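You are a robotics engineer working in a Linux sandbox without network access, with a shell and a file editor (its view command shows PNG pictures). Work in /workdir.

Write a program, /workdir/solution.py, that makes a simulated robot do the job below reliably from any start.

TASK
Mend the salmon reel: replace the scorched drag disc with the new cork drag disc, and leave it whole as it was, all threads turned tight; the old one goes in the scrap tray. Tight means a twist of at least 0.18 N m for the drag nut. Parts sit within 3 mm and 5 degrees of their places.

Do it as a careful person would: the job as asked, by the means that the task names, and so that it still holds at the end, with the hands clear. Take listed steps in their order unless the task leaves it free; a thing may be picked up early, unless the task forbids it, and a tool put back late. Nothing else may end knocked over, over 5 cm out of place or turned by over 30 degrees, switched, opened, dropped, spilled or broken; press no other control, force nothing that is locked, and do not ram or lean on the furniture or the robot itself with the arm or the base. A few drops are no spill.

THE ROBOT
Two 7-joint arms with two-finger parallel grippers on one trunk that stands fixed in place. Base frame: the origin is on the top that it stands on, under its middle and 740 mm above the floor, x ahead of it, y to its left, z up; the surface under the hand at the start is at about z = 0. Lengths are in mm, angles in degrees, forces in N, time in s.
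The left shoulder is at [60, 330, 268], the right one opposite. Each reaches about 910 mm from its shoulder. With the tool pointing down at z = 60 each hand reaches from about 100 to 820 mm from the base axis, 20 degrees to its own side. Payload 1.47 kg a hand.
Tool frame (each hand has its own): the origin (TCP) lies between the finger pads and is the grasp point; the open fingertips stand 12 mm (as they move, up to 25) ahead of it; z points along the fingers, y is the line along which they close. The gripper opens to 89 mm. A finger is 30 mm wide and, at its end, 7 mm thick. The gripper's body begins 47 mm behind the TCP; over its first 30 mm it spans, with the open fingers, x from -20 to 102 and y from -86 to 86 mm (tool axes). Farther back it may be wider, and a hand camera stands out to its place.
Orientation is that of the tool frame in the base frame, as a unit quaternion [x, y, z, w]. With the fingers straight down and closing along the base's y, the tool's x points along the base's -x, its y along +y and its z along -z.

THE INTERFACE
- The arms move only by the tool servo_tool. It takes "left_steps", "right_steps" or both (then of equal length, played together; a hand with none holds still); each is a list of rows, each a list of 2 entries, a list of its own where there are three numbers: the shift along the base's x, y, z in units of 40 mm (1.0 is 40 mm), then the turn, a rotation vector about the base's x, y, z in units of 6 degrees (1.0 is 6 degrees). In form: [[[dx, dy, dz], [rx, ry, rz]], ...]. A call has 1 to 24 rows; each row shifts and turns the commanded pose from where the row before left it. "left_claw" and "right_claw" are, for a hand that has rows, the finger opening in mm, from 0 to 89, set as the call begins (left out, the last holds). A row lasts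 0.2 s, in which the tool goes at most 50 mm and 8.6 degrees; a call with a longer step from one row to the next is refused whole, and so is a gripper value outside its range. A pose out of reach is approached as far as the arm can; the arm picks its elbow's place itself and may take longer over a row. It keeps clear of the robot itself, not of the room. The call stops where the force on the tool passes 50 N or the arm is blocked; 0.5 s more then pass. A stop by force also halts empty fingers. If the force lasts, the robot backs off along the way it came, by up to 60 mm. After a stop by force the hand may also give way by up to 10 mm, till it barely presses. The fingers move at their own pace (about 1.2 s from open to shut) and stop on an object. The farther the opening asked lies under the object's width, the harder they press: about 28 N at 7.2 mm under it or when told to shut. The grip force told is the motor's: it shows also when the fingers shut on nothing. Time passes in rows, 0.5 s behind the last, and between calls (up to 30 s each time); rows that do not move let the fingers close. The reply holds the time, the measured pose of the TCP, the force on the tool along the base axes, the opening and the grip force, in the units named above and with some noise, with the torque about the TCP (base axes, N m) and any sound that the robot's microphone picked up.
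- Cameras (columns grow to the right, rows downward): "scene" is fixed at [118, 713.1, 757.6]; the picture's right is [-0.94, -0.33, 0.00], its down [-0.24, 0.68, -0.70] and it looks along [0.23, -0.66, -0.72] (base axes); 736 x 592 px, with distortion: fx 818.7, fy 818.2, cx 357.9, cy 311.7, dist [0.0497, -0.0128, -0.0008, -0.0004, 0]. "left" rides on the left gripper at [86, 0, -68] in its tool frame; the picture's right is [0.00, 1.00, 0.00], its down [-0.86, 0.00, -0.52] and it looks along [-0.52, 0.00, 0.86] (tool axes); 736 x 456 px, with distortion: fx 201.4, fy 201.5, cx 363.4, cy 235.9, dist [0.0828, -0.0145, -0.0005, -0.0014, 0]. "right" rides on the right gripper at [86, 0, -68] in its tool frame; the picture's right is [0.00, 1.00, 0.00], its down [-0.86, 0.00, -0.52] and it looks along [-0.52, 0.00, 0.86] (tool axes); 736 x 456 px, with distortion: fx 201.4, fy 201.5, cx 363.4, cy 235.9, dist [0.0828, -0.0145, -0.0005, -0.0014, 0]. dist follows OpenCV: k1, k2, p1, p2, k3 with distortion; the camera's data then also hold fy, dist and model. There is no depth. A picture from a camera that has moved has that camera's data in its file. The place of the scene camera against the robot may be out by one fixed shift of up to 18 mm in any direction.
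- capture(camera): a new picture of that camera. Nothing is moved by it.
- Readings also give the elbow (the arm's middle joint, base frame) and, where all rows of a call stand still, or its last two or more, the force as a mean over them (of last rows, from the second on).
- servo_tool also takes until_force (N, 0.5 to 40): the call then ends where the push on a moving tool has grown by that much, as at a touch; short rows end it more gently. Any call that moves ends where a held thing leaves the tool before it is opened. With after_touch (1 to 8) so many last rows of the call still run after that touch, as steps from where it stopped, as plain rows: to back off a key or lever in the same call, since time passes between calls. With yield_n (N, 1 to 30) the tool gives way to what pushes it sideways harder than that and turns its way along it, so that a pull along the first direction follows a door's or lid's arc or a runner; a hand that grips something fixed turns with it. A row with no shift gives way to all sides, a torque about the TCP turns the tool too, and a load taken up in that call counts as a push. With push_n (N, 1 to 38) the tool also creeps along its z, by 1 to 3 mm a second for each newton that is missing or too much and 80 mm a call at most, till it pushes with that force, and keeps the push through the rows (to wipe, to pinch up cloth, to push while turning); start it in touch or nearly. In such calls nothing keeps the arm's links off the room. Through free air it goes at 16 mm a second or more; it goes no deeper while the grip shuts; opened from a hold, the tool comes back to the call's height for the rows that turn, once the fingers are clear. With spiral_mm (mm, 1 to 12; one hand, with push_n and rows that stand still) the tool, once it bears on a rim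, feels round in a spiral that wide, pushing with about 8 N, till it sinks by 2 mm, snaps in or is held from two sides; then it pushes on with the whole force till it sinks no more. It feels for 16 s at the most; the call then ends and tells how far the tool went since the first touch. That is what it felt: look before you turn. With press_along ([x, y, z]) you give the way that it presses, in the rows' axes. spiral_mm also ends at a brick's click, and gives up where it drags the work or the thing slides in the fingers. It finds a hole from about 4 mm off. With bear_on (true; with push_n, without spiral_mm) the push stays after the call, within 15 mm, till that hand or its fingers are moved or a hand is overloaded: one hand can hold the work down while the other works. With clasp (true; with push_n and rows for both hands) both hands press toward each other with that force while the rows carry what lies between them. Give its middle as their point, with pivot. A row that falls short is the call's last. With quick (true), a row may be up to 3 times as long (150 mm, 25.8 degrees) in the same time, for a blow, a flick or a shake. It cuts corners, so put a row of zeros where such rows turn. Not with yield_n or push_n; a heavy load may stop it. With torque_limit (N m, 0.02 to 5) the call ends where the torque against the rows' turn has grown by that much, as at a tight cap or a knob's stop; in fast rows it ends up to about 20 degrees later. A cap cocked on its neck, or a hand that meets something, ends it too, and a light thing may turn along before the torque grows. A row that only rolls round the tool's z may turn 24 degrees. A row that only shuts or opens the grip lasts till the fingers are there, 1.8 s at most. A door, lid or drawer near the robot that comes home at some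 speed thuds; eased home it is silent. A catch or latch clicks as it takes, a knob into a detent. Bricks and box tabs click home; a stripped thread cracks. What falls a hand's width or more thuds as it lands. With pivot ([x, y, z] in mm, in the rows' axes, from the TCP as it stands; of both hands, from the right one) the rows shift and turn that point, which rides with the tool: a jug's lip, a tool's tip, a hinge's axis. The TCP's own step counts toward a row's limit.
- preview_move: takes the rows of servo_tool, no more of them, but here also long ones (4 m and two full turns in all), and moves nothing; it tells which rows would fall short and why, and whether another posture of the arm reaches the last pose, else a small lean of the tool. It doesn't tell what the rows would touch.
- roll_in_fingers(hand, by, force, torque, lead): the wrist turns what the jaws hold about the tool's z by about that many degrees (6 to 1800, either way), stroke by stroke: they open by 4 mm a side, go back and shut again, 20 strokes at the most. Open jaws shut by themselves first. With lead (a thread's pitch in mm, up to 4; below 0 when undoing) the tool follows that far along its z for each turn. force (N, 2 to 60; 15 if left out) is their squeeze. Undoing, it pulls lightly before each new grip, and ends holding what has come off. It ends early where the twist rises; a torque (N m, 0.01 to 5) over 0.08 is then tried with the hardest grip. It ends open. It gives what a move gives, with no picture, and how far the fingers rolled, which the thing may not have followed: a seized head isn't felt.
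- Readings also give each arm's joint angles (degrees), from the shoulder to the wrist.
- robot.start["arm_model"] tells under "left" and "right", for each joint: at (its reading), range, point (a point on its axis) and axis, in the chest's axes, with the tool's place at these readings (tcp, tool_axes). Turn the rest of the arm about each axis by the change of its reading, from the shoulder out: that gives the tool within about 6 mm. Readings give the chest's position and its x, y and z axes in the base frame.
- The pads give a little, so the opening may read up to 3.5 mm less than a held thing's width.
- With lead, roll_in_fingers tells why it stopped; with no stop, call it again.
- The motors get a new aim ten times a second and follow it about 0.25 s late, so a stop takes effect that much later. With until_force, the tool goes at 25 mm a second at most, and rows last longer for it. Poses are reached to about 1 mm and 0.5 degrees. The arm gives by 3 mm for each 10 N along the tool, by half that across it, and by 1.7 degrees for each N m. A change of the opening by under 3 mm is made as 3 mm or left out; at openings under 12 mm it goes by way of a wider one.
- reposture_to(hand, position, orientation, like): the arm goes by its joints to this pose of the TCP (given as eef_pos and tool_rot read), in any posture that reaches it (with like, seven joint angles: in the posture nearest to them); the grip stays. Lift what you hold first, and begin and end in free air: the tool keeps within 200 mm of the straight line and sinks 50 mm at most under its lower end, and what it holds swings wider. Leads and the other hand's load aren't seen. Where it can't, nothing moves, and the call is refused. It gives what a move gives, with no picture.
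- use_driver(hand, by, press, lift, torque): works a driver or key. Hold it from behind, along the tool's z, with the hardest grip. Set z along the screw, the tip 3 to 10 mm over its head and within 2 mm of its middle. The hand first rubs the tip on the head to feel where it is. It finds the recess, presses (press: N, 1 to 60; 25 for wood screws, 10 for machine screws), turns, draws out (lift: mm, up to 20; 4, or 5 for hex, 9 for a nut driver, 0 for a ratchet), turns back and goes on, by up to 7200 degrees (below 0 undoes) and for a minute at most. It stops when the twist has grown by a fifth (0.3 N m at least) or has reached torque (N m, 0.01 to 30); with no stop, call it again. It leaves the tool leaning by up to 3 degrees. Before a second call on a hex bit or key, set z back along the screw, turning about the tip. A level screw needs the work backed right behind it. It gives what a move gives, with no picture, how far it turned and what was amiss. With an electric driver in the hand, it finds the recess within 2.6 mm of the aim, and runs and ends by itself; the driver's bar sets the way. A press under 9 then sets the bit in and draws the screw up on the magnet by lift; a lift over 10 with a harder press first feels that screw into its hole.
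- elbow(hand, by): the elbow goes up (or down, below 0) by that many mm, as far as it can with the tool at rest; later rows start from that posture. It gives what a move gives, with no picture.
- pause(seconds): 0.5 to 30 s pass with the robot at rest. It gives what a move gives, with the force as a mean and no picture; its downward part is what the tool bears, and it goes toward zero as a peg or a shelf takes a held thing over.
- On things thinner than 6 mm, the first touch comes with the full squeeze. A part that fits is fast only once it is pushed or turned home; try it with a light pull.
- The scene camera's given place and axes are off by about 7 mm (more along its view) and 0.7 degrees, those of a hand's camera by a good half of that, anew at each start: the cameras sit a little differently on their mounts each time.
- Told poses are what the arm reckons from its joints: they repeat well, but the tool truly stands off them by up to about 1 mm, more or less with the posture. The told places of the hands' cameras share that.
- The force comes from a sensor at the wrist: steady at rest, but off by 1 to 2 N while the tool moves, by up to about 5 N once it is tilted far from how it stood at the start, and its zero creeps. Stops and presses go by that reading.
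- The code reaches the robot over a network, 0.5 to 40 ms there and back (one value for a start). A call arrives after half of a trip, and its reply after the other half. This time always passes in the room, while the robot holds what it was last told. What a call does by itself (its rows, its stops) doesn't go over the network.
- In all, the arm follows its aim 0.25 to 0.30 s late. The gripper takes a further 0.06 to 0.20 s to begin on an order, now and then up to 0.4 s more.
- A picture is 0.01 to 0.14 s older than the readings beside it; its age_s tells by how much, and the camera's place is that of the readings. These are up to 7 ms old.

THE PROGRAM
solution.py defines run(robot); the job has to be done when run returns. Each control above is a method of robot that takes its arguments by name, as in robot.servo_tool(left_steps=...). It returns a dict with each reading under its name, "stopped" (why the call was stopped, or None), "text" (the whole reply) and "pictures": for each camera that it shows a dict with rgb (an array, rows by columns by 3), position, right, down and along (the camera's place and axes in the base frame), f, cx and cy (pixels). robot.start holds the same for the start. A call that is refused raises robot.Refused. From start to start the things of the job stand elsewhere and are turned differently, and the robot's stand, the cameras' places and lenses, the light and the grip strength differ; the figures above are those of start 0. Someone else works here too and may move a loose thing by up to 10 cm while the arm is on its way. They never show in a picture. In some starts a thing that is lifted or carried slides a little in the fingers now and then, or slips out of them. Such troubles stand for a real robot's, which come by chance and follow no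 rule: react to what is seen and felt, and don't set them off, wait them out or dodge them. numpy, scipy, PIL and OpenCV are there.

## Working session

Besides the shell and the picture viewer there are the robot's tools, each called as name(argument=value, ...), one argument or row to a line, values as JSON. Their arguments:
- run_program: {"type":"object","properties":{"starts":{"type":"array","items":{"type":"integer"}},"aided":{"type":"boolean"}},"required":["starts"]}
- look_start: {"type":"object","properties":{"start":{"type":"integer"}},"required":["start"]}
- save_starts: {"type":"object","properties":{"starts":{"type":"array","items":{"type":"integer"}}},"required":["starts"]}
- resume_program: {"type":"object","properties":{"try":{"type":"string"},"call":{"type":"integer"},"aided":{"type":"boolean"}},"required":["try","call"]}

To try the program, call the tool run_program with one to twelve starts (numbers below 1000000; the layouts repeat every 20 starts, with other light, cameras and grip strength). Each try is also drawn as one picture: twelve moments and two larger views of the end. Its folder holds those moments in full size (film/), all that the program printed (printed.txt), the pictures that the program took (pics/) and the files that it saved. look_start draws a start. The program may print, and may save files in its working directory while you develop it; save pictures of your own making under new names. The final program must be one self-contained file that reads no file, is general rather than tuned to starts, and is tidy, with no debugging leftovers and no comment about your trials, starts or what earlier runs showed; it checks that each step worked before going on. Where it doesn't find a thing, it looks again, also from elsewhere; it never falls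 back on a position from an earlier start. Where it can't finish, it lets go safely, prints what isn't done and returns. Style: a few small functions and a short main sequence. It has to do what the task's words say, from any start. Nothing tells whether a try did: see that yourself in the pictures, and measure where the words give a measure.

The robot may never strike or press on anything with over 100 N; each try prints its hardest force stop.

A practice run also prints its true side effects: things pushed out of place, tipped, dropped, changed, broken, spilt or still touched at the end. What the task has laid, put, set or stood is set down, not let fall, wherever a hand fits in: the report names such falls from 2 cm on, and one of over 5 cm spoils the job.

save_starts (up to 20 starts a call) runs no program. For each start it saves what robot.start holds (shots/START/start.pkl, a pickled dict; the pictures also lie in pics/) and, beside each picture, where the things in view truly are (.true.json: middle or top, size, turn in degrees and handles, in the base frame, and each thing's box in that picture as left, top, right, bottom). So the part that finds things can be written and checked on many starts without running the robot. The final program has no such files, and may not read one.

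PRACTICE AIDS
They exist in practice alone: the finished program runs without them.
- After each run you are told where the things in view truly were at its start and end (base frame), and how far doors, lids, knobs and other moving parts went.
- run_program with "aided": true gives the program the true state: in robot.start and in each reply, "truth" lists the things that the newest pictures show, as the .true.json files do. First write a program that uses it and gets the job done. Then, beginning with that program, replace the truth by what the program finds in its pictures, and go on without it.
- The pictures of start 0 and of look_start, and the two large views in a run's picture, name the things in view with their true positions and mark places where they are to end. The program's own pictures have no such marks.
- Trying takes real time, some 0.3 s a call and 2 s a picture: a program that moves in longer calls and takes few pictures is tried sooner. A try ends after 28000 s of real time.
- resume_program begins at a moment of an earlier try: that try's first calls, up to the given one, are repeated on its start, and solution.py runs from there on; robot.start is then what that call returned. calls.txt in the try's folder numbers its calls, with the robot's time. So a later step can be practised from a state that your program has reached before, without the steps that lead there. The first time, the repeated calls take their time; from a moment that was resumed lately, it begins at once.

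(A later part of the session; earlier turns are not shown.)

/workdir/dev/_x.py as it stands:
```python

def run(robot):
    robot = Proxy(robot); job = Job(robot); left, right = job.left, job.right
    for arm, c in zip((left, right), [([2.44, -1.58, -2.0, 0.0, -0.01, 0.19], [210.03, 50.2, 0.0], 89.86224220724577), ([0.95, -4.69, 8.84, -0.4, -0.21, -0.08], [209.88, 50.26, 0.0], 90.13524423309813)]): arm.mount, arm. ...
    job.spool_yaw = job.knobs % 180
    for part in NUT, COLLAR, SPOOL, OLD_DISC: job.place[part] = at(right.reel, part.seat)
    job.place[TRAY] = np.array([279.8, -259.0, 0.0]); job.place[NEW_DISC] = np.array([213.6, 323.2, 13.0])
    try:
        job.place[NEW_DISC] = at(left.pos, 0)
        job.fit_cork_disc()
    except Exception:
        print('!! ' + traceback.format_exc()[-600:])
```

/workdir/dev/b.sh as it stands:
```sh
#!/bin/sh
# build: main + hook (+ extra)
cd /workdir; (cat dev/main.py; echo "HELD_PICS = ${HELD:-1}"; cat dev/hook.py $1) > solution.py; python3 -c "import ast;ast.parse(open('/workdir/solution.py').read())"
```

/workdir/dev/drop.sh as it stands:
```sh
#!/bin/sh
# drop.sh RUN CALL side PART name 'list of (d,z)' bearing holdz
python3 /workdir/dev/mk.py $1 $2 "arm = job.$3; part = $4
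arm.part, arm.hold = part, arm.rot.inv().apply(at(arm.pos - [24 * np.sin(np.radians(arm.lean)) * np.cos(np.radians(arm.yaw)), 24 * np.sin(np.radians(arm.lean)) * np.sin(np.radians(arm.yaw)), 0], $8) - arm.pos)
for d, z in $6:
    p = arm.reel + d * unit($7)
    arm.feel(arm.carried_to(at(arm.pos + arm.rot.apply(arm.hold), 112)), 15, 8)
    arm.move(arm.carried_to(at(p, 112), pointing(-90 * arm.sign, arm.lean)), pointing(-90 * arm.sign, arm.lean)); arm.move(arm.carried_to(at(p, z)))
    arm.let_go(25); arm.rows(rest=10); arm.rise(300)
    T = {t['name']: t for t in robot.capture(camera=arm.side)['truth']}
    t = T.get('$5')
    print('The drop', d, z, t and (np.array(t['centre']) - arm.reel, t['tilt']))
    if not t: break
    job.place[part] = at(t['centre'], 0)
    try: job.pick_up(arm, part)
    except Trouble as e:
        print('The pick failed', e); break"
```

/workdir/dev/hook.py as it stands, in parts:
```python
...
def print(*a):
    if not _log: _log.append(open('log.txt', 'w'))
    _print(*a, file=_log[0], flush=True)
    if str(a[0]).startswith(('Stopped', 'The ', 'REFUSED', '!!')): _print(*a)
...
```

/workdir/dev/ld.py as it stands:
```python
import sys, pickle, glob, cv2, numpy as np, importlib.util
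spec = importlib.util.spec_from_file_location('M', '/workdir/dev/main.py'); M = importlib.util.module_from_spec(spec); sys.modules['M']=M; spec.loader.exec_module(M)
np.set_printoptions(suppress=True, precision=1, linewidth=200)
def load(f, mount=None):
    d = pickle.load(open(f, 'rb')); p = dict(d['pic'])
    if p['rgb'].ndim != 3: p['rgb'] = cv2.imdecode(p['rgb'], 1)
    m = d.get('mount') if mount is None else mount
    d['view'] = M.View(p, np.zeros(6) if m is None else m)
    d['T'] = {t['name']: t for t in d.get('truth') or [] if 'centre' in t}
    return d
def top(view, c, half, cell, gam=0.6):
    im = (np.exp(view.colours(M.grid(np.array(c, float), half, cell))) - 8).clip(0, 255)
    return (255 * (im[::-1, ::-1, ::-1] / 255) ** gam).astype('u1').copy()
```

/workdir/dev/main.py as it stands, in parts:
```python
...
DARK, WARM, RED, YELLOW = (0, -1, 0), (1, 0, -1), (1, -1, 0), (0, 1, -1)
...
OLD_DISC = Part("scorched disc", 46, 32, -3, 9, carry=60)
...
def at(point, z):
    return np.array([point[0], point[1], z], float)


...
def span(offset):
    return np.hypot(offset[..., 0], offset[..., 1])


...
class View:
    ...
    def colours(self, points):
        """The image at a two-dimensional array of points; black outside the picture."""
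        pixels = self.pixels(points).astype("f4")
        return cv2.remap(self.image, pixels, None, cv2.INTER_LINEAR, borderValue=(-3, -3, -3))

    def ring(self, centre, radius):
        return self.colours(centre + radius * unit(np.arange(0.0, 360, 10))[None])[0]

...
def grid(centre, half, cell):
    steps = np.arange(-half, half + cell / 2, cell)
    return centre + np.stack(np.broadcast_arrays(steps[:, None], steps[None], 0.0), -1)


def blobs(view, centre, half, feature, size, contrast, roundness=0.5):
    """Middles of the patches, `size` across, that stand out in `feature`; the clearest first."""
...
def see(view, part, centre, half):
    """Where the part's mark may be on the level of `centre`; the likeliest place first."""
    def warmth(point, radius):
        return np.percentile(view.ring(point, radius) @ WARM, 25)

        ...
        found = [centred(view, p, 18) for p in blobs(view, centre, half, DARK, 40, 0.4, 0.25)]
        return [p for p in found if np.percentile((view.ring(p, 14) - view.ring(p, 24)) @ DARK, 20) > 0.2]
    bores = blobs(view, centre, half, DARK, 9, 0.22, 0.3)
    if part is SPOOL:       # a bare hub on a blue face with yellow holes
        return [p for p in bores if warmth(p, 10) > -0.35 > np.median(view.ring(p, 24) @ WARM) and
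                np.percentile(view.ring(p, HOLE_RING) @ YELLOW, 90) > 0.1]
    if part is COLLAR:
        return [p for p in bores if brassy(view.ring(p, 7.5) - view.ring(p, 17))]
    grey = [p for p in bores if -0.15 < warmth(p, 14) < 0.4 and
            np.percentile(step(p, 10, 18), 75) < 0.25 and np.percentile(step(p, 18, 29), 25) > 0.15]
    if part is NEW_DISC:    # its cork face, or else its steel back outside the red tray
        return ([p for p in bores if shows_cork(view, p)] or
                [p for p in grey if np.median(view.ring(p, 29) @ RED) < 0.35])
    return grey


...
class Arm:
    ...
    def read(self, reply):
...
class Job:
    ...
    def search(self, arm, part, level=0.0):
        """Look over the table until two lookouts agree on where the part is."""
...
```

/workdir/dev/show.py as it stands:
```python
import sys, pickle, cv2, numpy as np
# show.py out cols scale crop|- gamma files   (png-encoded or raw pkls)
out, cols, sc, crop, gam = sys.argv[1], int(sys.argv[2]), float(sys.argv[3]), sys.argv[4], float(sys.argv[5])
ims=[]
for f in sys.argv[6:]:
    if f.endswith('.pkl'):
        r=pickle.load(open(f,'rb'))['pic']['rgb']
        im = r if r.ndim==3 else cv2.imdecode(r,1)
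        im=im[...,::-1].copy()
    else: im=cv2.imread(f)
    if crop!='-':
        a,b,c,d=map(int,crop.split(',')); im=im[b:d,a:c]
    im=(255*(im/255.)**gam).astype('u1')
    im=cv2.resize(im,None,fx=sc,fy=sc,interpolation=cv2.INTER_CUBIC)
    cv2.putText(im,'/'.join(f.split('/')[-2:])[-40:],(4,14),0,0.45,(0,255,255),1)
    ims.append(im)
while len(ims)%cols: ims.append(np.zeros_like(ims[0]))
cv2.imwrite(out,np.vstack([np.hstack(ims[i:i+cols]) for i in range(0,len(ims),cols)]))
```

resume_program(
  try="039_start56",
  call=308,
  aided=true,
)

```text
start 56: the program ran to its end; ended at 788 s after 92 calls; force stops 0; side effects: none; picture: runs/044_start56/film.png
truly, at the start (base frame, mm): cork drag disc middle [216.0, 323.0, 18.0], turned -99.0 degrees; reel spool middle [210.0, 50.0, 64.0], turned -90.0 degrees; thrust collar middle [210.0, 50.0, 84.0], turned -90.0 degrees; drag nut middle [210.0, 50.0, 101.0], turned -90.0 degrees; reel scrap top [280.0, -260.0, 4.0], turned -90.0 degrees; reel leaflet middle [528.0, -38.0, 133.0], turned -86.0 degrees; disc rest middle [216.0, 323.0, 7.0], turned -99.0 degrees; scrap tray middle [280.0, -260.0, 11.0], turned -90.0 degrees
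truly, at the end (base frame, mm): cork drag disc middle [210.0, 50.0, 37.0], turned -105.0 degrees; reel spool middle [258.0, -100.0, 24.0], turned -90.0 degrees; thrust collar middle [210.0, -487.0, 5.0], turned -90.0 degrees; drag nut middle [265.0, -400.0, 12.0], turned 62.0 degrees; scorched drag disc middle [281.0, -262.0, 9.0], turned -96.0 degrees; reel scrap top [280.0, -260.0, 4.0], turned -90.0 degrees; disc rest middle [216.0, 323.0, 7.0], turned -99.0 degrees; scrap tray middle [280.0, -260.0, 11.0], turned -90.0 degrees
The cork disc has slipped out of the fingers.
```

```bash
cd /workdir; cut -c1-200 runs/044_start56/log.txt | grep -v "locate/\|out of reach" | sed -n 1,110p
```

```text
  1   655 r travel/follow/move                 [ 319.9 -419.7  369.3] e[0.1 0. ] f[ 0.1 -0.8 -0.2] t0.02 w51.5 j[24, -45, -25, 126, -18, 96, 4] 
  2   656 r travel/follow/lift_elbow           [ 320.  -419.9  369.2] e[0.1 0. ] f[ 0.  -0.9 -0.4] t0.01 w51.5 j[6, -41, -16, 127, -10, 93, -6] 
  3   657 r stand_by/travel/move               [ 320.1 -419.9  370.3] e[ 0.1 -0.2] f[ 0.1 -0.8 -0.4] t0.01 w51.5 j[7, -41, -16, 127, -10, 93, -6] 
  4   658 l travel/rise/move                   [209.5 120.7 209.6] e[-113.1   -0.2] f[-0.8  0.4 -0.1] t-0.02 w62.0 j[104, -58, -40, 154, -34, 79, -26] 
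  5   660 l travel/follow/move                 [209.8 120.7 208.6] e[-179.9    0. ] f[-0.8  0.4  0.1] t0.0 w62.0 j[118, -70, -47, 152, -44, 90, -81] 
  6   662 l travel/follow/lift_elbow           [209.4 120.9 209.1] e[-179.8    0.2] f[-0.6  0.7 -0.2] t-0.01 w62.0 j[75, -46, -18, 156, -14, 69, -112] 
      TRUTH cork drag disc [175. 190.   5.] yaw -152.0 tilt 180
      TRUTH reel spool [ 258. -100.   24.] yaw -90.0 tilt 0
      TRUTH thrust collar [ 210. -487.    5.] yaw -90.0 tilt 0
      TRUTH drag nut [ 265. -400.   12.] yaw 62.0 tilt 0
      TRUTH scorched drag disc [ 281. -262.    9.] yaw -96.0 tilt 0
      TRUTH disc rest [216. 323.   7.] yaw -99.0 tilt 0
      TRUTH reel leaflet [528. -38. 133.] yaw -86.0 tilt 0
      TRUTH scrap tray [ 280. -260.   11.] yaw -90.0 tilt 0
 11   667 l travel/follow/move                 [176.3 190.7 209.1] e[-134.6    0.3] f[-0.7  0.6  0. ] t-0.02 w70.0 j[59, -66, -6, 165, -6, 81, -77] 
   == locate ('cork disc', np.True_, array([174.8, 189.9,   0. ]))
 16   671 l pick_up/take/move                  [174.7 189.9  49.9] e[-135.2   -0.3] f[-1.1  0.8 -0.4] t-0.01 w62.0 j[88, -67, -65, 181, -65, 66, -46] 
 17   674 l pick_up/take/feel                  [174.8 189.6  20.8] e[-135.3   -0.1] f[-1.2  0.2  0.7] t-0.01 w62.0 j[94, -63, -79, 180, -79, 62, -41] the force on the tool changed by as much
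 18   675 l pick_up/take/move                  [174.8 189.6  23.9] e[-135.3   -0.3] f[-1.2  0.4 -0.3] t-0.01 w62.0 j[93, -64, -77, 180, -77, 63, -42] 
 19   676 l take/close_on/grip                 [174.9 189.7  24.4] e[-135.3   -0.1] f[-1.   0.5  2.3] t-0.01 w34.0 j[93, -64, -77, 180, -77, 64, -42] 
 20   678 l pick_up/take/grip                  [174.6 190.1  24.3] e[-135.3   -0.1] f[-0.9  0.5 -0.5] t-0.01 w62.0 j[93, -64, -77, 181, -77, 63, -42] 
 21   679 l travel/rise/move                   [174.6 190.2 208.6] e[-135.3   -0.1] f[-0.8  0.5 -0.5] t0.0 w62.0 j[102, -82, -34, 162, -34, 96, -43] 
 22   680 l travel/follow/move                 [174.7 190.  208.5] e[-134.7   -0.1] f[-0.7  0.5 -0.3] t-0.01 w62.0 j[102, -81, -34, 162, -34, 96, -43] 
 23   682 l travel/follow/lift_elbow           [174.6 189.7 208.5] e[-134.8    0.2] f[-0.9  0.3 -0.7] t-0.01 w62.0 j[62, -66, -8, 165, -8, 81, -75] 
      TRUTH cork drag disc [ 83. 175.   5.] yaw -160.0 tilt 180
 28   687 l travel/follow/move                 [ 84.6 169.7 209.2] e[-81.3  14.2] f[-1.1  0.6  0.1] t-0.03 w70.0 j[54, -57, 22, 158, 14, 91, -19] 
 29   688 l travel/follow/lift_elbow           [ 84.9 169.7 209.1] e[-81.4  14. ] f[-0.6  0.5 -0.2] t-0.03 w70.0 j[70, -54, 9, 159, 5, 88, -8] 
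   == locate ('cork disc', np.True_, array([ 82.9, 174.5,   0. ]))
 34   692 l pick_up/take/move                  [ 84.  168.5  53.4] e[-81.   13.8] f[-0.7  0.3 -0.1] t-0.02 w62.0 j[71, -34, 15, 177, 11, 50, -7] 
 35   695 l pick_up/take/feel                  [ 84.2 168.   23.6] e[-81.   13.6] f[-0.5  0.4  0.3] t-0.02 w62.0 j[70, -24, 16, 178, 11, 39, -7] the force on the tool changed by as much
 36   696 l pick_up/take/move                  [ 83.8 169.1  26.6] e[-81.   13.6] f[-0.8  0.5  0.1] t-0.02 w62.0 j[70, -26, 16, 178, 11, 41, -7] 
 37   698 l take/close_on/grip                 [ 83.7 169.2  26.7] e[-81.   13.6] f[-0.8  0.7  0.1] t-0.02 w45.2 j[70, -26, 16, 178, 11, 41, -7] 
 38   699 l travel/rise/move                   [ 84.1 169.5 159.4] e[-81.   13.3] f[-0.9  0.1 -0.3] t-0.02 w34.0 j[70, -53, 11, 167, 8, 79, -8] the held thing left the tool; the comman
The cork disc has slipped out of the fingers.
 39   700 l fit_cork_disc/bring/grip           [ 84.1 169.5 159.4] e[-81.   13.4] f[-0.8  0.5 -0.3] t-0.02 w62.0 j[70, -53, 11, 166, 8, 79, -8] 
 40   701 l travel/rise/move                   [ 84.  170.  209.2] e[-80.9  13.3] f[-0.3  0.3 -0.4] t-0.01 w62.0 j[69, -55, 10, 159, 6, 88, -8] 
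 41   702 l travel/follow/move                 [ 84.6 164.2 209.1] e[-81.4  12.5] f[-0.6  0.3 -0.1] t-0.02 w62.0 j[69, -54, 10, 159, 6, 87, -8] 
 46   706 l travel/follow/move                 [ 82.3 168.3 209. ] e[-82.5  13.1] f[-1.   0.2 -0.4] t-0.03 w70.0 j[69, -55, 10, 159, 7, 88, -9] 
   == locate ('cork disc', np.True_, array([ 81.1, 172.4,   0. ]))
 51   710 l pick_up/take/move                  [ 82.  166.8  52.6] e[-82.3  13.8] f[-0.5  0.9 -0.8] t-0.01 w62.0 j[70, -33, 17, 176, 12, 50, -8] 
 52   713 l pick_up/take/feel                  [ 81.8 165.9  23.3] e[-82.3  13.5] f[-0.4  0.1  0.6] t-0.01 w62.0 j[69, -24, 18, 178, 12, 39, -8] the force on the tool changed by as much
 53   714 l pick_up/take/move                  [ 82.  167.5  26.8] e[-82.3  13.5] f[-0.6  0.2  0.2] t-0.03 w62.0 j[69, -26, 18, 178, 13, 41, -8] 
 54   716 l take/close_on/grip                 [ 82.  167.6  26.8] e[-82.3  13.5] f[-0.4  0.1 -0.1] t-0.03 w45.2 j[69, -26, 18, 178, 13, 41, -8] 
 55   718 l travel/rise/move                   [ 81.2 167.5 369.7] e[-82.3  13.5] f[-0.7  0.5 -0.1] t-0.02 w45.2 j[67, -48, 8, 130, 4, 112, -10] 
 56   719 l travel/follow/move                 [167.9 161.2 369.7] e[-78.5  13.7] f[-0.9  0.5 -0.1] t-0.03 w45.2 j[62, -41, 0, 127, -4, 108, -17] 
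 57   721 l travel/follow/move                 [299.7 169.5 369.4] e[-89.7  13.3] f[-0.6  0.5 -0.2] t-0.03 w45.2 j[63, -30, -14, 119, -16, 100, -40] 
 58   722 l hand_over/travel/move              [300.  170.3 370.1] e[-90.1  13.6] f[-0.7  0.1 -0.5] t-0.03 w45.2 j[63, -30, -14, 120, -16, 100, -40] 
 59   727 l bring/hand_over/move               [299.1  27.5 375.1] e[-91.5 -76.3] f[-0.5  0.2 -0.1] t0.04 w45.2 j[88, -71, -48, 164, 19, 15, -68] 
 60   728 r travel/follow/move                 [ 310.1 -297.3  370.5] e[ 0.5 -0.2] f[ 0.2 -0.7 -0.4] t0.02 w51.5 j[10, -43, -1, 129, -1, 94, 8] 
 61   730 r travel/follow/move                 [ 300.1 -170.9  370.3] e[ 0.5 -0.1] f[ 0.3 -0.6 -0.2] t0.01 w51.5 j[13, -38, 13, 125, 8, 91, 23] 
 62   731 r hand_over/travel/move              [ 299.7 -169.9  370.1] e[-0.  -0.1] f[ 0.2 -0.7 -0.4] t0.02 w51.5 j[13, -38, 13, 125, 8, 91, 24] 
 63   736 r bring/hand_over/move               [300.2 -89.6 370.4] e[-0.1  0.4] f[-2.4 -0.2  6.8] t-0.31 w51.5 j[34, -49, -27, 164, 79, 67, -28] 
 64   737 r hand_over/take/move                [300.1 -41.5 369.8] e[-0.   0.3] f[-2.4 -0.2  6.3] t-0.31 w61.7 j[41, -44, -21, 162, 91, 61, -33] 
 65   741 r hand_over/take/feel                [299.5  -7.7 370. ] e[-0.   0.5] f[-2.4 -0.1  6.6] t-0.31 w61.7 j[45, -40, -17, 160, 99, 58, -36] 
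 66   741 r hand_over/take/move                [300.3 -10.8 370.2] e[-0.1  0.4] f[-2.3 -0.1  6.7] t-0.29 w61.7 j[44, -40, -17, 160, 98, 58, -36] 
 67   743 r take/close_on/grip                 [300.3 -10.9 370. ] e[-0.1  0.4] f[-2.4 -0.2  6.5] t-0.3 w45.2 j[44, -40, -17, 160, 98, 58, -36] 
 68   744 l hand_over/let_go/grip              [299.5  27.8 375.4] e[-91.2 -76.2] f[-0.8  0.   0.1] t0.09 w57.1 j[88, -71, -48, 163, 19, 15, -68] 
 69   745 l bring/hand_over/move               [299.6  88.4 375.1] e[-91.4 -76.3] f[-0.7  0.1  0.2] t0.08 w57.1 j[73, -79, -49, 165, 16, 30, -68] 
 70   748 l bring/hand_over/move               [299.7 199.  370.9] e[ 0.3 -0.2] f[-1.1  0.3 -0.2] t-0.01 w57.1 j[20, -39, 6, 127, 3, 92, 25] 
 71   750 l travel/follow/move                 [309.9 309.3 370.5] e[ 0.3 -0.2] f[-0.5  0.2  0. ] t-0.01 w57.1 j[17, -44, -7, 130, -5, 94, 12] 
 72   751 l travel/follow/move                 [320.  420.3 370.8] e[0.1 0.2] f[-1.4  0.3 -0.1] t-0.01 w57.1 j[13, -42, -20, 126, -13, 94, -2] 
 73   752 l stand_by/travel/move               [320.1 418.9 369.8] e[-0.5  0. ] f[-1.2  0.4 -0.5] t-0.01 w57.1 j[14, -42, -19, 127, -14, 94, -2] 
 74   757 r fit_cork_disc/bring/move           [230.5  36.8 314.9] e[ 72.  -13.4] f[-1.7  0.4  0.3] t-0.02 w44.6 j[46, -21, 7, 127, 25, 69, -30] 
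 75   759 r fit_cork_disc/bring/move           [210.2  51.  299.2] e[90.1 -0.4] f[ 0.3 -0.6 -0.2] t0.02 w44.6 j[48, -14, 18, 120, 5, 74, -26] 
 76   763 r carry/follow/move                  [210.6  50.7 130.2] e[90.1 -0.4] f[ 0.3 -0.5 -0.2] t0.02 w44.6 j[48, -4, 20, 138, 2, 45, -23] 
 77   764 r carry/follow/lift_elbow            [210.5  50.6 130.5] e[90.1 -0.4] f[ 0.1 -0.4 -0.2] t0.01 w44.6 j[48, -4, 20, 138, 2, 45, -23] 
 78   764 r new/slide_on/move                  [210.4  50.8 129.3] e[90.1 -0.4] f[ 0.2 -0.6 -0.2] t0.02 w44.6 j[48, -4, 20, 138, 2, 45, -23] 
 79   766 r new/slide_on/feel                  [210.5  51.4 119.3] e[90.1 -0.4] f[-0.5  0.1  0. ] t0.01 w44.6 j[48, -2, 21, 139, 2, 43, -23] the force on the tool changed by as much
 80   774 r fit/new/slide_on                   [210.2  52.8  53.4] e[90.2 -0.5] f[-0.1 -0.5  0.6] t0.01 w44.6 j[48, 8, 20, 142, -5, 31, -18] it sank and bears again, or is held from
      > the right tool went since the first touch: [0.2, 0.7, -54.1]
   == slide_on ('cork disc', True, array([0.3, 2.4, 1.5]))
 81   775 r fit/let_go/grip                    [210.2  52.7  53.4] e[90.2 -0.5] f[ 0.2 -0.4  0.2] t0.01 w56.8 j[48, 8, 20, 142, -5, 31, -18] 
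 82   777 r travel/rise/move                   [209.9  53.5 164.3] e[90.2 -0.6] f[ 0.1 -0.5 -0.1] t0.02 w56.8 j[47, -7, 21, 136, 4, 51, -24] 
 83   778 r travel/follow/move                 [210.8  50.5 164.3] e[90.1  0.1] f[-0.1 -0.5 -0.1] t0.02 w56.8 j[47, -7, 21, 135, 3, 52, -24] 
 84   779 r travel/follow/lift_elbow           [210.7  50.6 164.2] e[90.2  0.2] f[ 0.  -0.5 -0.3] t0.02 w56.8 j[47, -7, 21, 135, 3, 52, -24] 
 85   780 r fit_cork_disc/travel/move          [209.2  49.6 165.1] e[89.7 -0.1] f[ 0.2 -0.3  0. ] t0.02 w56.8 j[47, -8, 22, 136, 3, 51, -24] 
 86   780 r fit_cork_disc/look                 [209.4  49.8 165.2] e[89.7 -0.1] f[ 0.2 -0.4 -0.1] t0.02 w56.8 j[47, -8, 22, 136, 3, 51, -24] 
 87 PIC fit_cork_disc/look
      TRUTH cork drag disc [210.  50.  37.] yaw -105.0 tilt 0
 88   782 r travel/rise/move                   [210.   50.1 369.8] e[89.6 -0.2] f[ 0.1 -0.5 -0.3] t0.02 w56.8 j[46, -14, 20, 108, 5, 86, -25] 
 89   784 r travel/follow/move                 [ 260.  -166.1  369.8] e[59.9 -0.3] f[ 0.1 -0.4 -0.1] t0.0 w56.8 j[36, -42, 2, 129, 2, 93, -23] 
 90   786 r travel/follow/move                 [ 289.8 -293.6  369.5] e[28.2 -0.1] f[ 0.2 -0.4 -0.1] t0.02 w56.8 j[21, -47, -7, 131, -5, 96, -12] 
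 91   787 r travel/follow/move                 [ 320.2 -419.4  370.4] e[0.3 0.1] f[ 0.  -0.6  0.1] t0.02 w56.8 j[10, -41, -18, 126, -12, 93, -5] 
 92   788 r stand_by/travel/move               [ 320.3 -419.3  369.5] e[-0.2  0.3] f[ 0.1 -0.7 -0.1] t0.02 w56.8 j[10, -41, -18, 126, -12, 94, -4] 
```

View /workdir/runs/044_start56/film.png

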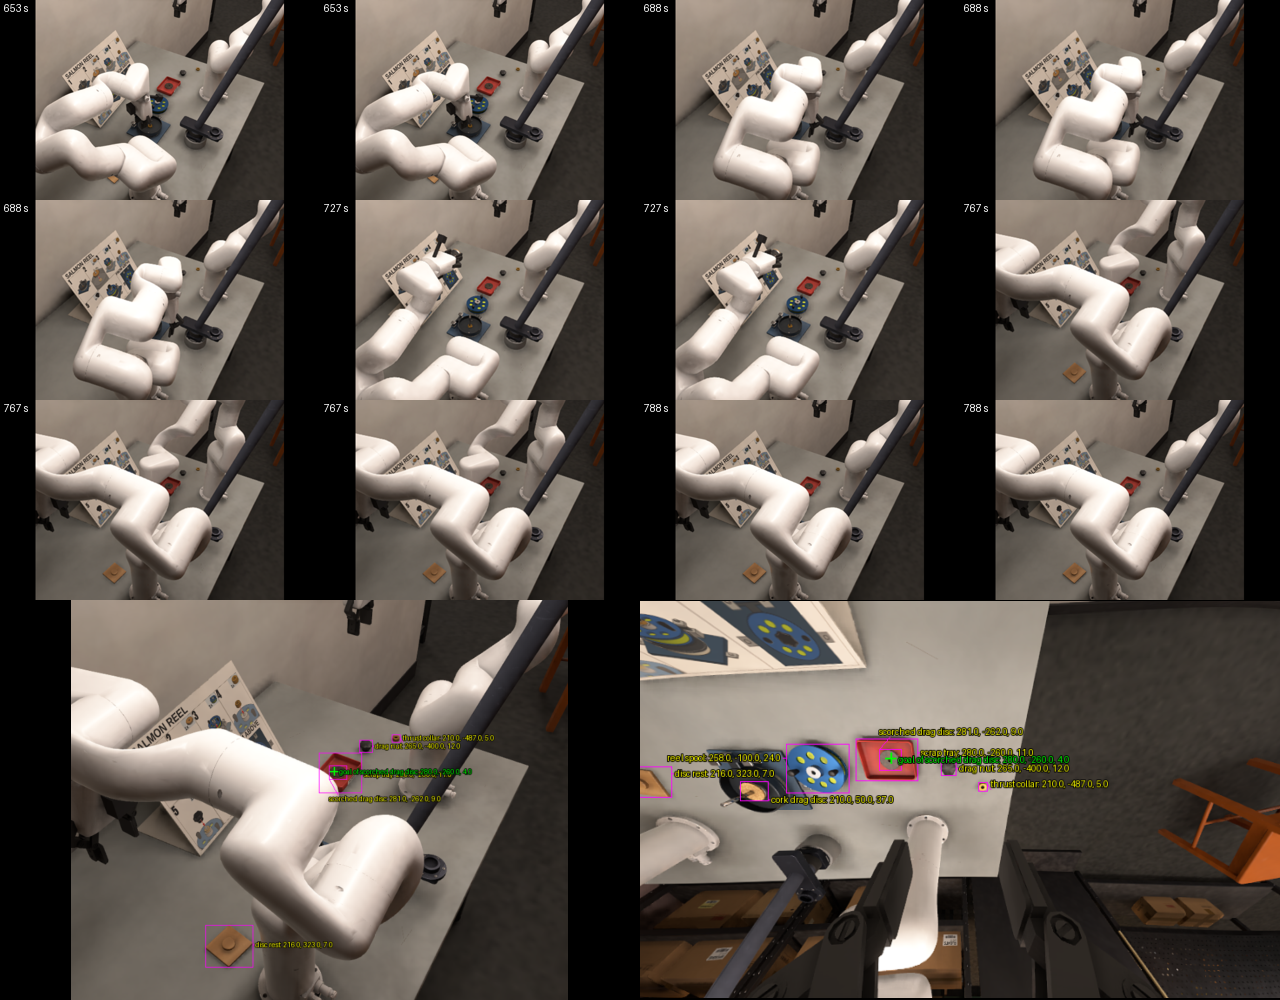

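```bash
cd /workdir; python3 - <<'E'
import sys; sys.path.insert(0,'/workdir/dev')
from ld import *
from M import *
np.set_printoptions(precision=2)
L=[('037_start2/046_l_search',319,684),('037_start24/014_l_search',294,719),('037_start9/015_l_search',434,721),('037_start6/010_l_search',439,87),('039_start57/015_l_search',455,685),('039_start52/382_r_search',-21,29),('039_start56/321_l_search',173,191),('039_start56/339_l_search',171,191),('039_start56/360_l_search',171,190),('043_start56/034_l_locate',174,190)]
ims=[]
for f,x,y in L:
    v=load(f'runs/{f}.pkl')['view']; p=np.array([x,y,9.])
    p=min(blobs(v,p,15,DARK,9,0.22,0.3) or [p],key=lambda q:span(q-p))
    st=lambda a,b: np.ptp([v.ring(p,r) for r in range(a,b+1)],axis=0).max(-1)
    print(f,np.percentile(st(10,18),[75]),np.percentile(st(18,29),[5,25]),'level',np.median(v.ring(p,14),0),'spread',np.ptp(v.ring(p,14)[:,1]).round(2),'bore',(np.median(v.ring(p,14)[:,1])-np.median(v.ring(p,1)[:,1])).round(2))
    im=np.exp(v.colours(grid(p,70,0.6))); ims.append((255*(im[::-1,::-1,::-1].clip(0,1.6)/1.6)**0.7).astype('u1'))
cv2.imwrite('a.png',np.vstack([np.hstack(ims[:5]),np.hstack(ims[5:])]))
E
```

```text
037_start2/046_l_search [0.19] [0.12 0.17] level [-1.82 -1.85 -1.94] spread 0.27 bore 0.24
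037_start24/014_l_search [0.22] [0.12 0.19] level [-2.   -2.04 -2.08] spread 0.51 bore 0.31
037_start9/015_l_search [0.28] [0.12 0.16] level [-2.11 -2.12 -2.14] spread 0.71 bore 0.53
037_start6/010_l_search [0.5] [0.03 0.13] level [-0.28 -0.2  -0.11] spread 0.54 bore 0.27
039_start57/015_l_search [0.22] [0.12 0.17] level [-1.81 -1.85 -1.92] spread 0.34 bore 0.21
039_start52/382_r_search [0.25] [0.09 0.2 ] level [-1.8  -1.79 -1.72] spread 1.03 bore 0.52
039_start56/321_l_search [0.03] [0.4  0.45] level [0.31 0.37 0.44] spread 0.01 bore 0.66
039_start56/339_l_search [0.02] [0.36 0.4 ] level [0.37 0.42 0.49] spread 0.01 bore 0.66
039_start56/360_l_search [0.02] [0.41 0.43] level [0.43 0.49 0.56] spread 0.01 bore 0.77
043_start56/034_l_locate [0.08] [0.17 0.2 ] level [-0.01 -0.04 -0.03] spread 0.25 bore 0.83
```

View /workdir/a.png

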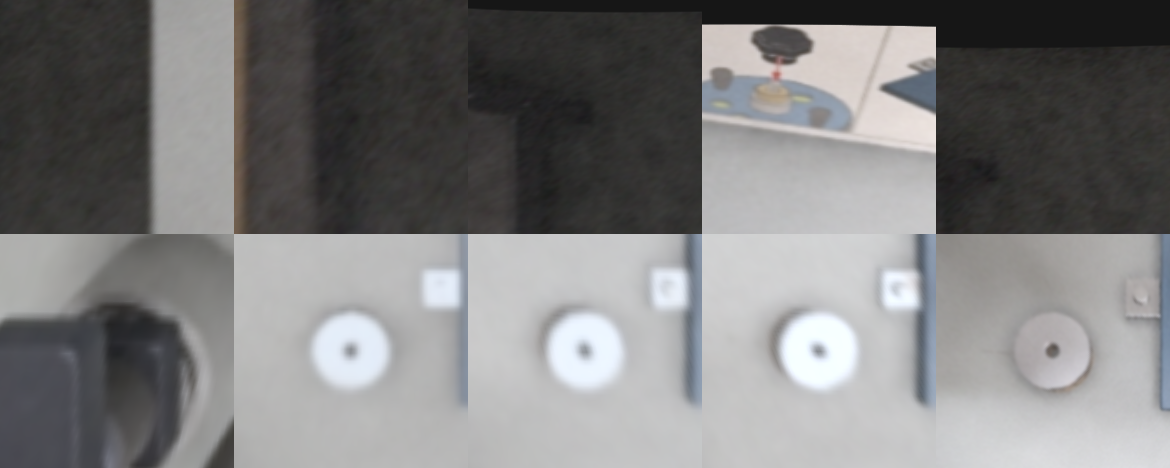

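```bash
cd /workdir; python3 - <<'E'
import sys; sys.path.insert(0,'/workdir/dev')
from ld import *
from M import *
o=[]
for f in sorted(glob.glob('/workdir/runs/03[579]*/*_scrap.pkl')+glob.glob('/workdir/runs/030_start11/*.pkl')+glob.glob('/workdir/runs/039_start52/*search.pkl')):
    d=load(f); t=d['T'].get('scorched drag disc'); v=d['view']
    if t and t['centre'][2]<12:
        r=see(v,OLD_DISC,at(t['centre'],t['centre'][2]+4),20)
        if r: o.append(np.median(v.ring(r[0],14)@DARK))
print(np.round(np.sort(o),2).tolist())
s=open('dev/main.py').read()
def rep(a,b,n=1):
    global s
    assert s.count(a)==n,(a,s.count(a))
    s=s.replace(a,b)
rep('''    grey = [p for p in bores if -0.15 < warmth(p, 14) < 0.4 and
''','''    grey = [p for p in bores if -0.15 < warmth(p, 14) < 0.4 and np.median(view.ring(p, 14) @ DARK) < 1.65 and
''')
open('dev/main.py','w').write(s)
E
python3 dev/mk.py 039_start52 317 'job.place[SPOOL] = at(right.pos, 0); job.spots = np.array([[202.8, -149.1, 0]])
job.bring(right, SPOOL, job.fit); right.rise(200); robot.capture(camera="right")'
```

```text
[0.37, 0.41, 0.42, 0.42, 0.5, 0.51, 0.55, 0.57, 0.57, 0.58, 0.58, 0.58, 0.58, 0.58, 0.58, 0.58, 0.58, 0.59, 0.59, 0.59, 0.59, 0.59, 0.6, 0.6, 0.61, 0.61, 0.62, 0.62, 0.62, 0.62, 0.63, 0.63, 0.63, 0.64, 0.64, 0.64, 0.64, 0.65, 0.65, 0.65, 0.66, 0.67, 0.67, 0.7, 0.78, 0.81, 0.83, 0.84, 0.85]
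```

resume_program(
  try="039_start52",
  call=317,
  aided=true,
)

```text
start 52: the program ran to its end; ended at 730 s after 51 calls; force stops 0; side effects: none; picture: runs/045_start52/film.png
truly, at the start (base frame, mm): cork drag disc middle [193.0, 263.0, 18.0], turned -87.0 degrees; reel spool middle [260.0, 0.0, 64.0], turned -90.0 degrees; thrust collar middle [260.0, 0.0, 84.0], turned -90.0 degrees; drag nut middle [260.0, 0.0, 101.0], turned -90.0 degrees; reel scrap top [330.0, -310.0, 4.0], turned -90.0 degrees; reel leaflet middle [565.0, 115.0, 133.0], turned -101.0 degrees; scrap tray middle [330.0, -310.0, 11.0], turned -90.0 degrees; disc rest middle [193.0, 263.0, 7.0], turned -87.0 degrees
truly, at the end (base frame, mm): cork drag disc middle [260.0, 0.0, 37.0], turned -150.0 degrees; reel spool middle [194.0, -180.0, 23.0], turned 58.0 degrees; thrust collar middle [247.0, -437.0, 5.0], turned -90.0 degrees; drag nut middle [316.0, -149.0, 12.0], turned 63.0 degrees; scorched drag disc middle [331.0, -310.0, 9.0], turned -89.0 degrees; reel scrap top [331.0, -310.0, 4.0], turned -90.0 degrees; disc rest middle [193.0, 263.0, 7.0], turned -87.0 degrees; scrap tray middle [331.0, -310.0, 11.0], turned -90.0 degrees
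!!  920, in run
    job.bring(right, SPOOL, job.fit); right.rise(200); robot.capture(camera="right")
    ~~~~~~~~~^^^^^^^^^^^^^^^^^^^^^^^
  File "solution.py", line 659, in bring
    self.pick_up(arm, part)
    ~~~~~~~~~~~~^^^^^^^^^^^
  File "solution.py", line 644, in pick_up
    self.search(arm, part)
    ~~~~~~~~~~~^^^^^^^^^^^
  File "solution.py", line 890, in new
    r = old(self, *a, **k); print('   ==', name, show(self, r, *a)); return r
  File "solution.py", line 493, in search
    raise Trouble(f"the {part.name} is nowhere to be seen")
<run_path>.Trouble: the spool is nowhere to be seen
```

```bash
cd /workdir; cut -c1-200 runs/045_start52/log.txt | grep -v "travel/\|out of reach" | sed -n 1,110p; ls runs/045_start52
```

```text
  6   682 r new/locate/grip                    [235.  -66.3 239.5] e[-89.8   0.1] f[-0.8 -0.7 -0.1] t0.0 w70.3 j[36, -33, 17, 144, 10, 68, 137] 
  7   683 r new/locate/look                    [235.  -66.2 239.5] e[-89.8   0.1] f[-0.9 -0.7  0. ] t0.01 w70.3 j[36, -33, 17, 144, 10, 68, 137] 
  8 PIC new/locate/look
      TRUTH cork drag disc [260.   0.  37.] yaw -150.0 tilt 0
      TRUTH reel spool [ 194. -180.   23.] yaw 58.0 tilt 159
      TRUTH drag nut [ 316. -149.   12.] yaw 63.0 tilt 0
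      TRUTH scorched drag disc [ 331. -310.    9.] yaw -89.0 tilt 0
      TRUTH scrap tray [ 331. -310.   11.] yaw -90.0 tilt 0
      TRUTH reel leaflet [565. 115. 133.] yaw -101.0 tilt 0
      TRUTH disc rest [193. 263.   7.] yaw -87.0 tilt 0
   == locate ('spool', False, array([235.1, -65.6,   0. ]))
 12   689 r new/search/look                    [ 269.5 -130.3  370.2] e[-0.2 -0. ] f[-1.  -0.2  0.2] t0.01 w70.3 j[55, -36, -8, 125, -4, 91, 49] 
 13 PIC new/search/look
      TRUTH thrust collar [ 247. -437.    5.] yaw -90.0 tilt 0
 18   695 r new/search/look                    [ 289.9 -300.   369.8] e[-0.1  0.1] f[-0.2 -0.7  0.5] t0.01 w70.3 j[30, -49, -12, 131, -9, 97, 21] 
 19 PIC new/search/look
 23   700 r new/search/look                    [249.9 -20.1 369.6] e[ 0.3 -0.2] f[-0.7 -0.5  0.3] t0.01 w70.3 j[37, -23, 17, 115, 6, 87, 52] 
 24 PIC new/search/look
 30   708 r new/search/look                    [ 329.8 -450.5  370.5] e[0.3 0.1] f[-0.6 -0.4  0.7] t0.0 w70.3 j[-8, -35, -11, 124, -6, 91, -17] 
 31 PIC new/search/look
 35   713 r new/search/look                    [ 249.8 -220.8  369.2] e[-0.3  0.2] f[-0.6 -0.6  0.6] t0.01 w70.3 j[-1, -52, 15, 132, 12, 99, 11] 
 36 PIC new/search/look
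 41   719 r new/search/look                    [250.8  99.6 369.6] e[-0.1  0.1] f[-0.9 -0.6  0. ] t0.0 w70.3 j[48, -1, 18, 95, 0, 86, 66] 
 42 PIC new/search/look
 50   730 r new/search/look                    [ 260.1 -559.9  370.6] e[-0.2 -0.1] f[-0.3 -0.7  0.6] t0.01 w70.3 j[-20, -36, -20, 123, -11, 91, -36] 
 51 PIC new/search/look
!!  920, in run
    job.bring(right, SPOOL, job.fit); right.rise(200); robot.capture(camera="right")
    ~~~~~~~~~^^^^^^^^^^^^^^^^^^^^^^^
  File "solution.py", line 659, in bring
    self.pick_up(arm, part)
    ~~~~~~~~~~~~^^^^^^^^^^^
  File "solution.py", line 644, in pick_up
    self.search(arm, part)
    ~~~~~~~~~~~^^^^^^^^^^^
  File "solution.py", line 890, in new
    r = old(self, *a, **k); print('   ==', name, show(self, r, *a)); return r
  File "solution.py", line 493, in search
    raise Trouble(f"the {part.name} is nowhere to be seen")
<run_path>.Trouble: the spool is nowhere to be seen

008_r_locate.pkl
013_r_search.pkl
019_r_search.pkl
024_r_search.pkl
031_r_search.pkl
036_r_search.pkl
042_r_search.pkl
051_r_search.pkl
calls.txt
film
film.png
log.txt
pics
printed.txt
solution.py
```

```bash
cd /workdir; python3 dev/show.py a.png 2 2.2 200,0,560,270 0.8 runs/045_start52/008_r_locate.pkl runs/045_start52/013_r_search.pkl runs/045_start52/019_r_search.pkl runs/045_start52/036_r_search.pkl
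```

```text
(no output)
```

View /workdir/a.png

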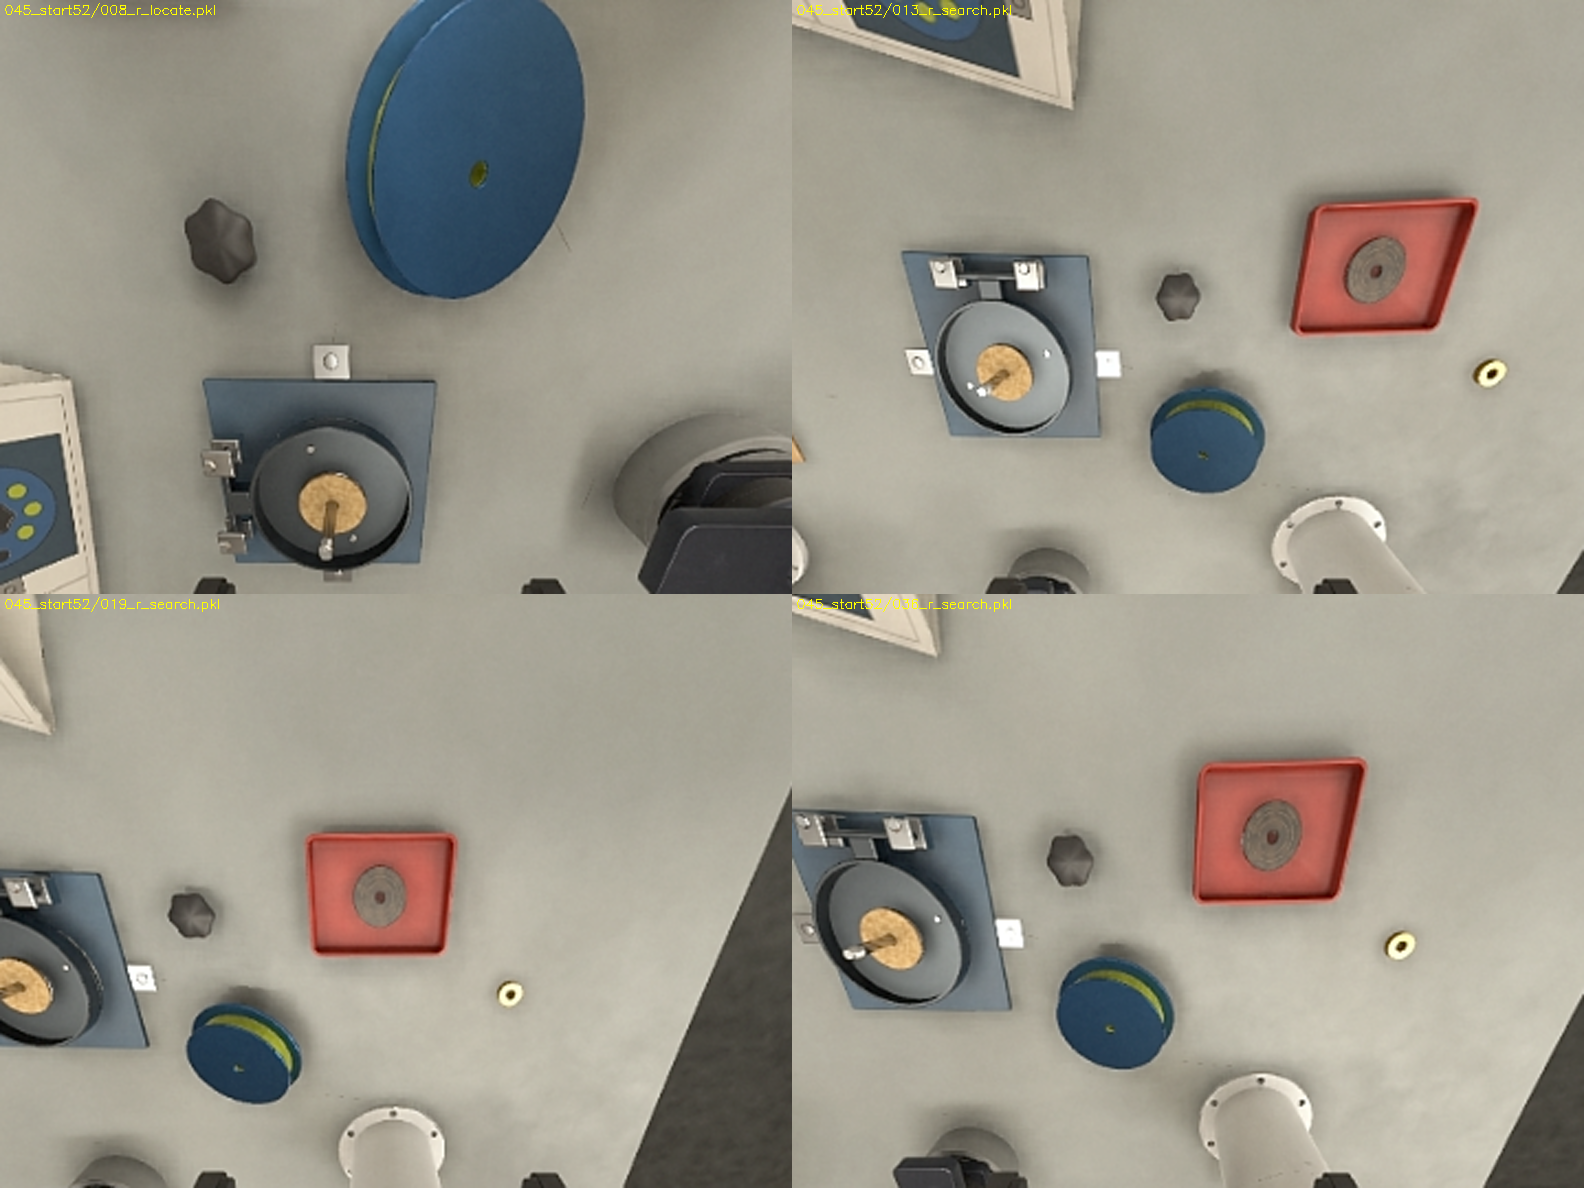

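```bash
cd /workdir; sed -i 's/ DARK) < 1.65 and/ DARK) < 1.4 and/' dev/main.py; sed -i 's/^for d, z in \$6:/job.spots = np.array([at(arm.pos, 0)])\nfor d, z in $6:/' dev/drop.sh; grep -n "^3[01][0-9] " runs/039_start41/log.txt | cut -c1-150 | sed -n 8,14p; sh dev/drop.sh 039_start41 310 right SPOOL 'reel spool' '[(66,60),(72,60),(78,60),(69,85),(66,111)]' -90 0
```

```text
359:307   653 r pick_up/take/move                  [308.8 -51.1  82.7] e[89.8  0.2] f[0.2 0.  0. ] t0.0 w44.0 j[61, -3, -13, 148, -1, 36, -40] 
360:308   657 r pick_up/take/feel                  [308.8 -50.7  50.6] e[89.8  0.2] f[-0.2 -0.3  0.7] t0.0 w44.0 j[61, 2, -13, 149, 1, 29, -42] the fo
361:309   658 r pick_up/take/move                  [309.7 -51.9  52.5] e[89.8  0.2] f[ 0.  -0.4 -0.1] t0.0 w44.0 j[61, 2, -13, 149, 1, 30, -42] 
362:310   659 r take/close_on/grip                 [309.1 -50.9  52.4] e[89.8  0.2] f[-0.6  0.  -0.2] t0.03 w27.9 j[61, 2, -13, 149, 1, 30, -42] 
363:311   661 r fit/carry/feel                     [309.2 -51.8  88.4] e[89.8  0.2] f[-0.2 -0.1 -1.8] t0.02 w27.9 j[60, -4, -12, 148, -2, 37, -40] 
364:312   662 r carry/follow/move                  [304.9 -38.3  88.3] e[90.3  0.2] f[-0.2  0.1 -1.8] t0.02 w27.9 j[61, -3, -11, 146, -1, 37, -40] 
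365:313   663 r carry/follow/move                  [282.   32.9 162.9] e[91.2  0.3] f[-0.2 -0.5 -1.9] t0.01 w27.9 j[65, -4, -6, 132, 0, 52, -32] 
```

resume_program(
  try="039_start41",
  call=310,
  aided=true,
)

```text
start 41: the program ran to its end; ended at 946 s after 232 calls; force stops 0; side effects: none; picture: runs/046_start41/film.png
truly, at the start (base frame, mm): cork drag disc middle [180.0, 285.0, 18.0], turned -66.0 degrees; reel spool middle [260.0, 100.0, 64.0], turned -90.0 degrees; thrust collar middle [260.0, 100.0, 84.0], turned -90.0 degrees; drag nut middle [260.0, 100.0, 101.0], turned -90.0 degrees; reel scrap top [330.0, -210.0, 4.0], turned -90.0 degrees; reel leaflet middle [538.0, 12.0, 133.0], turned -102.0 degrees; scrap tray middle [330.0, -210.0, 11.0], turned -90.0 degrees; disc rest middle [180.0, 285.0, 7.0], turned -66.0 degrees
truly, at the end (base frame, mm): cork drag disc middle [260.0, 100.0, 37.0], turned -135.0 degrees; reel spool middle [293.0, -92.0, 23.0], turned 107.0 degrees; thrust collar middle [208.0, -140.0, 5.0], turned -90.0 degrees; drag nut middle [195.0, -48.0, 12.0], turned 65.0 degrees; scorched drag disc middle [329.0, -211.0, 9.0], turned -91.0 degrees; reel scrap top [330.0, -210.0, 4.0], turned -90.0 degrees; disc rest middle [180.0, 285.0, 7.0], turned -66.0 degrees
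The drop 66 60 (array([  -8.1, -130.2,   27. ]), 5)
The drop 72 60 (array([  3.9, -92.2,  47. ]), 34)
The drop 78 60 (array([  7.9, -90.2,  48. ]), 34)
The drop 69 85 (array([  32.9, -192.2,   23. ]), 159)
The pick failed the spool is nowhere to be seen
```

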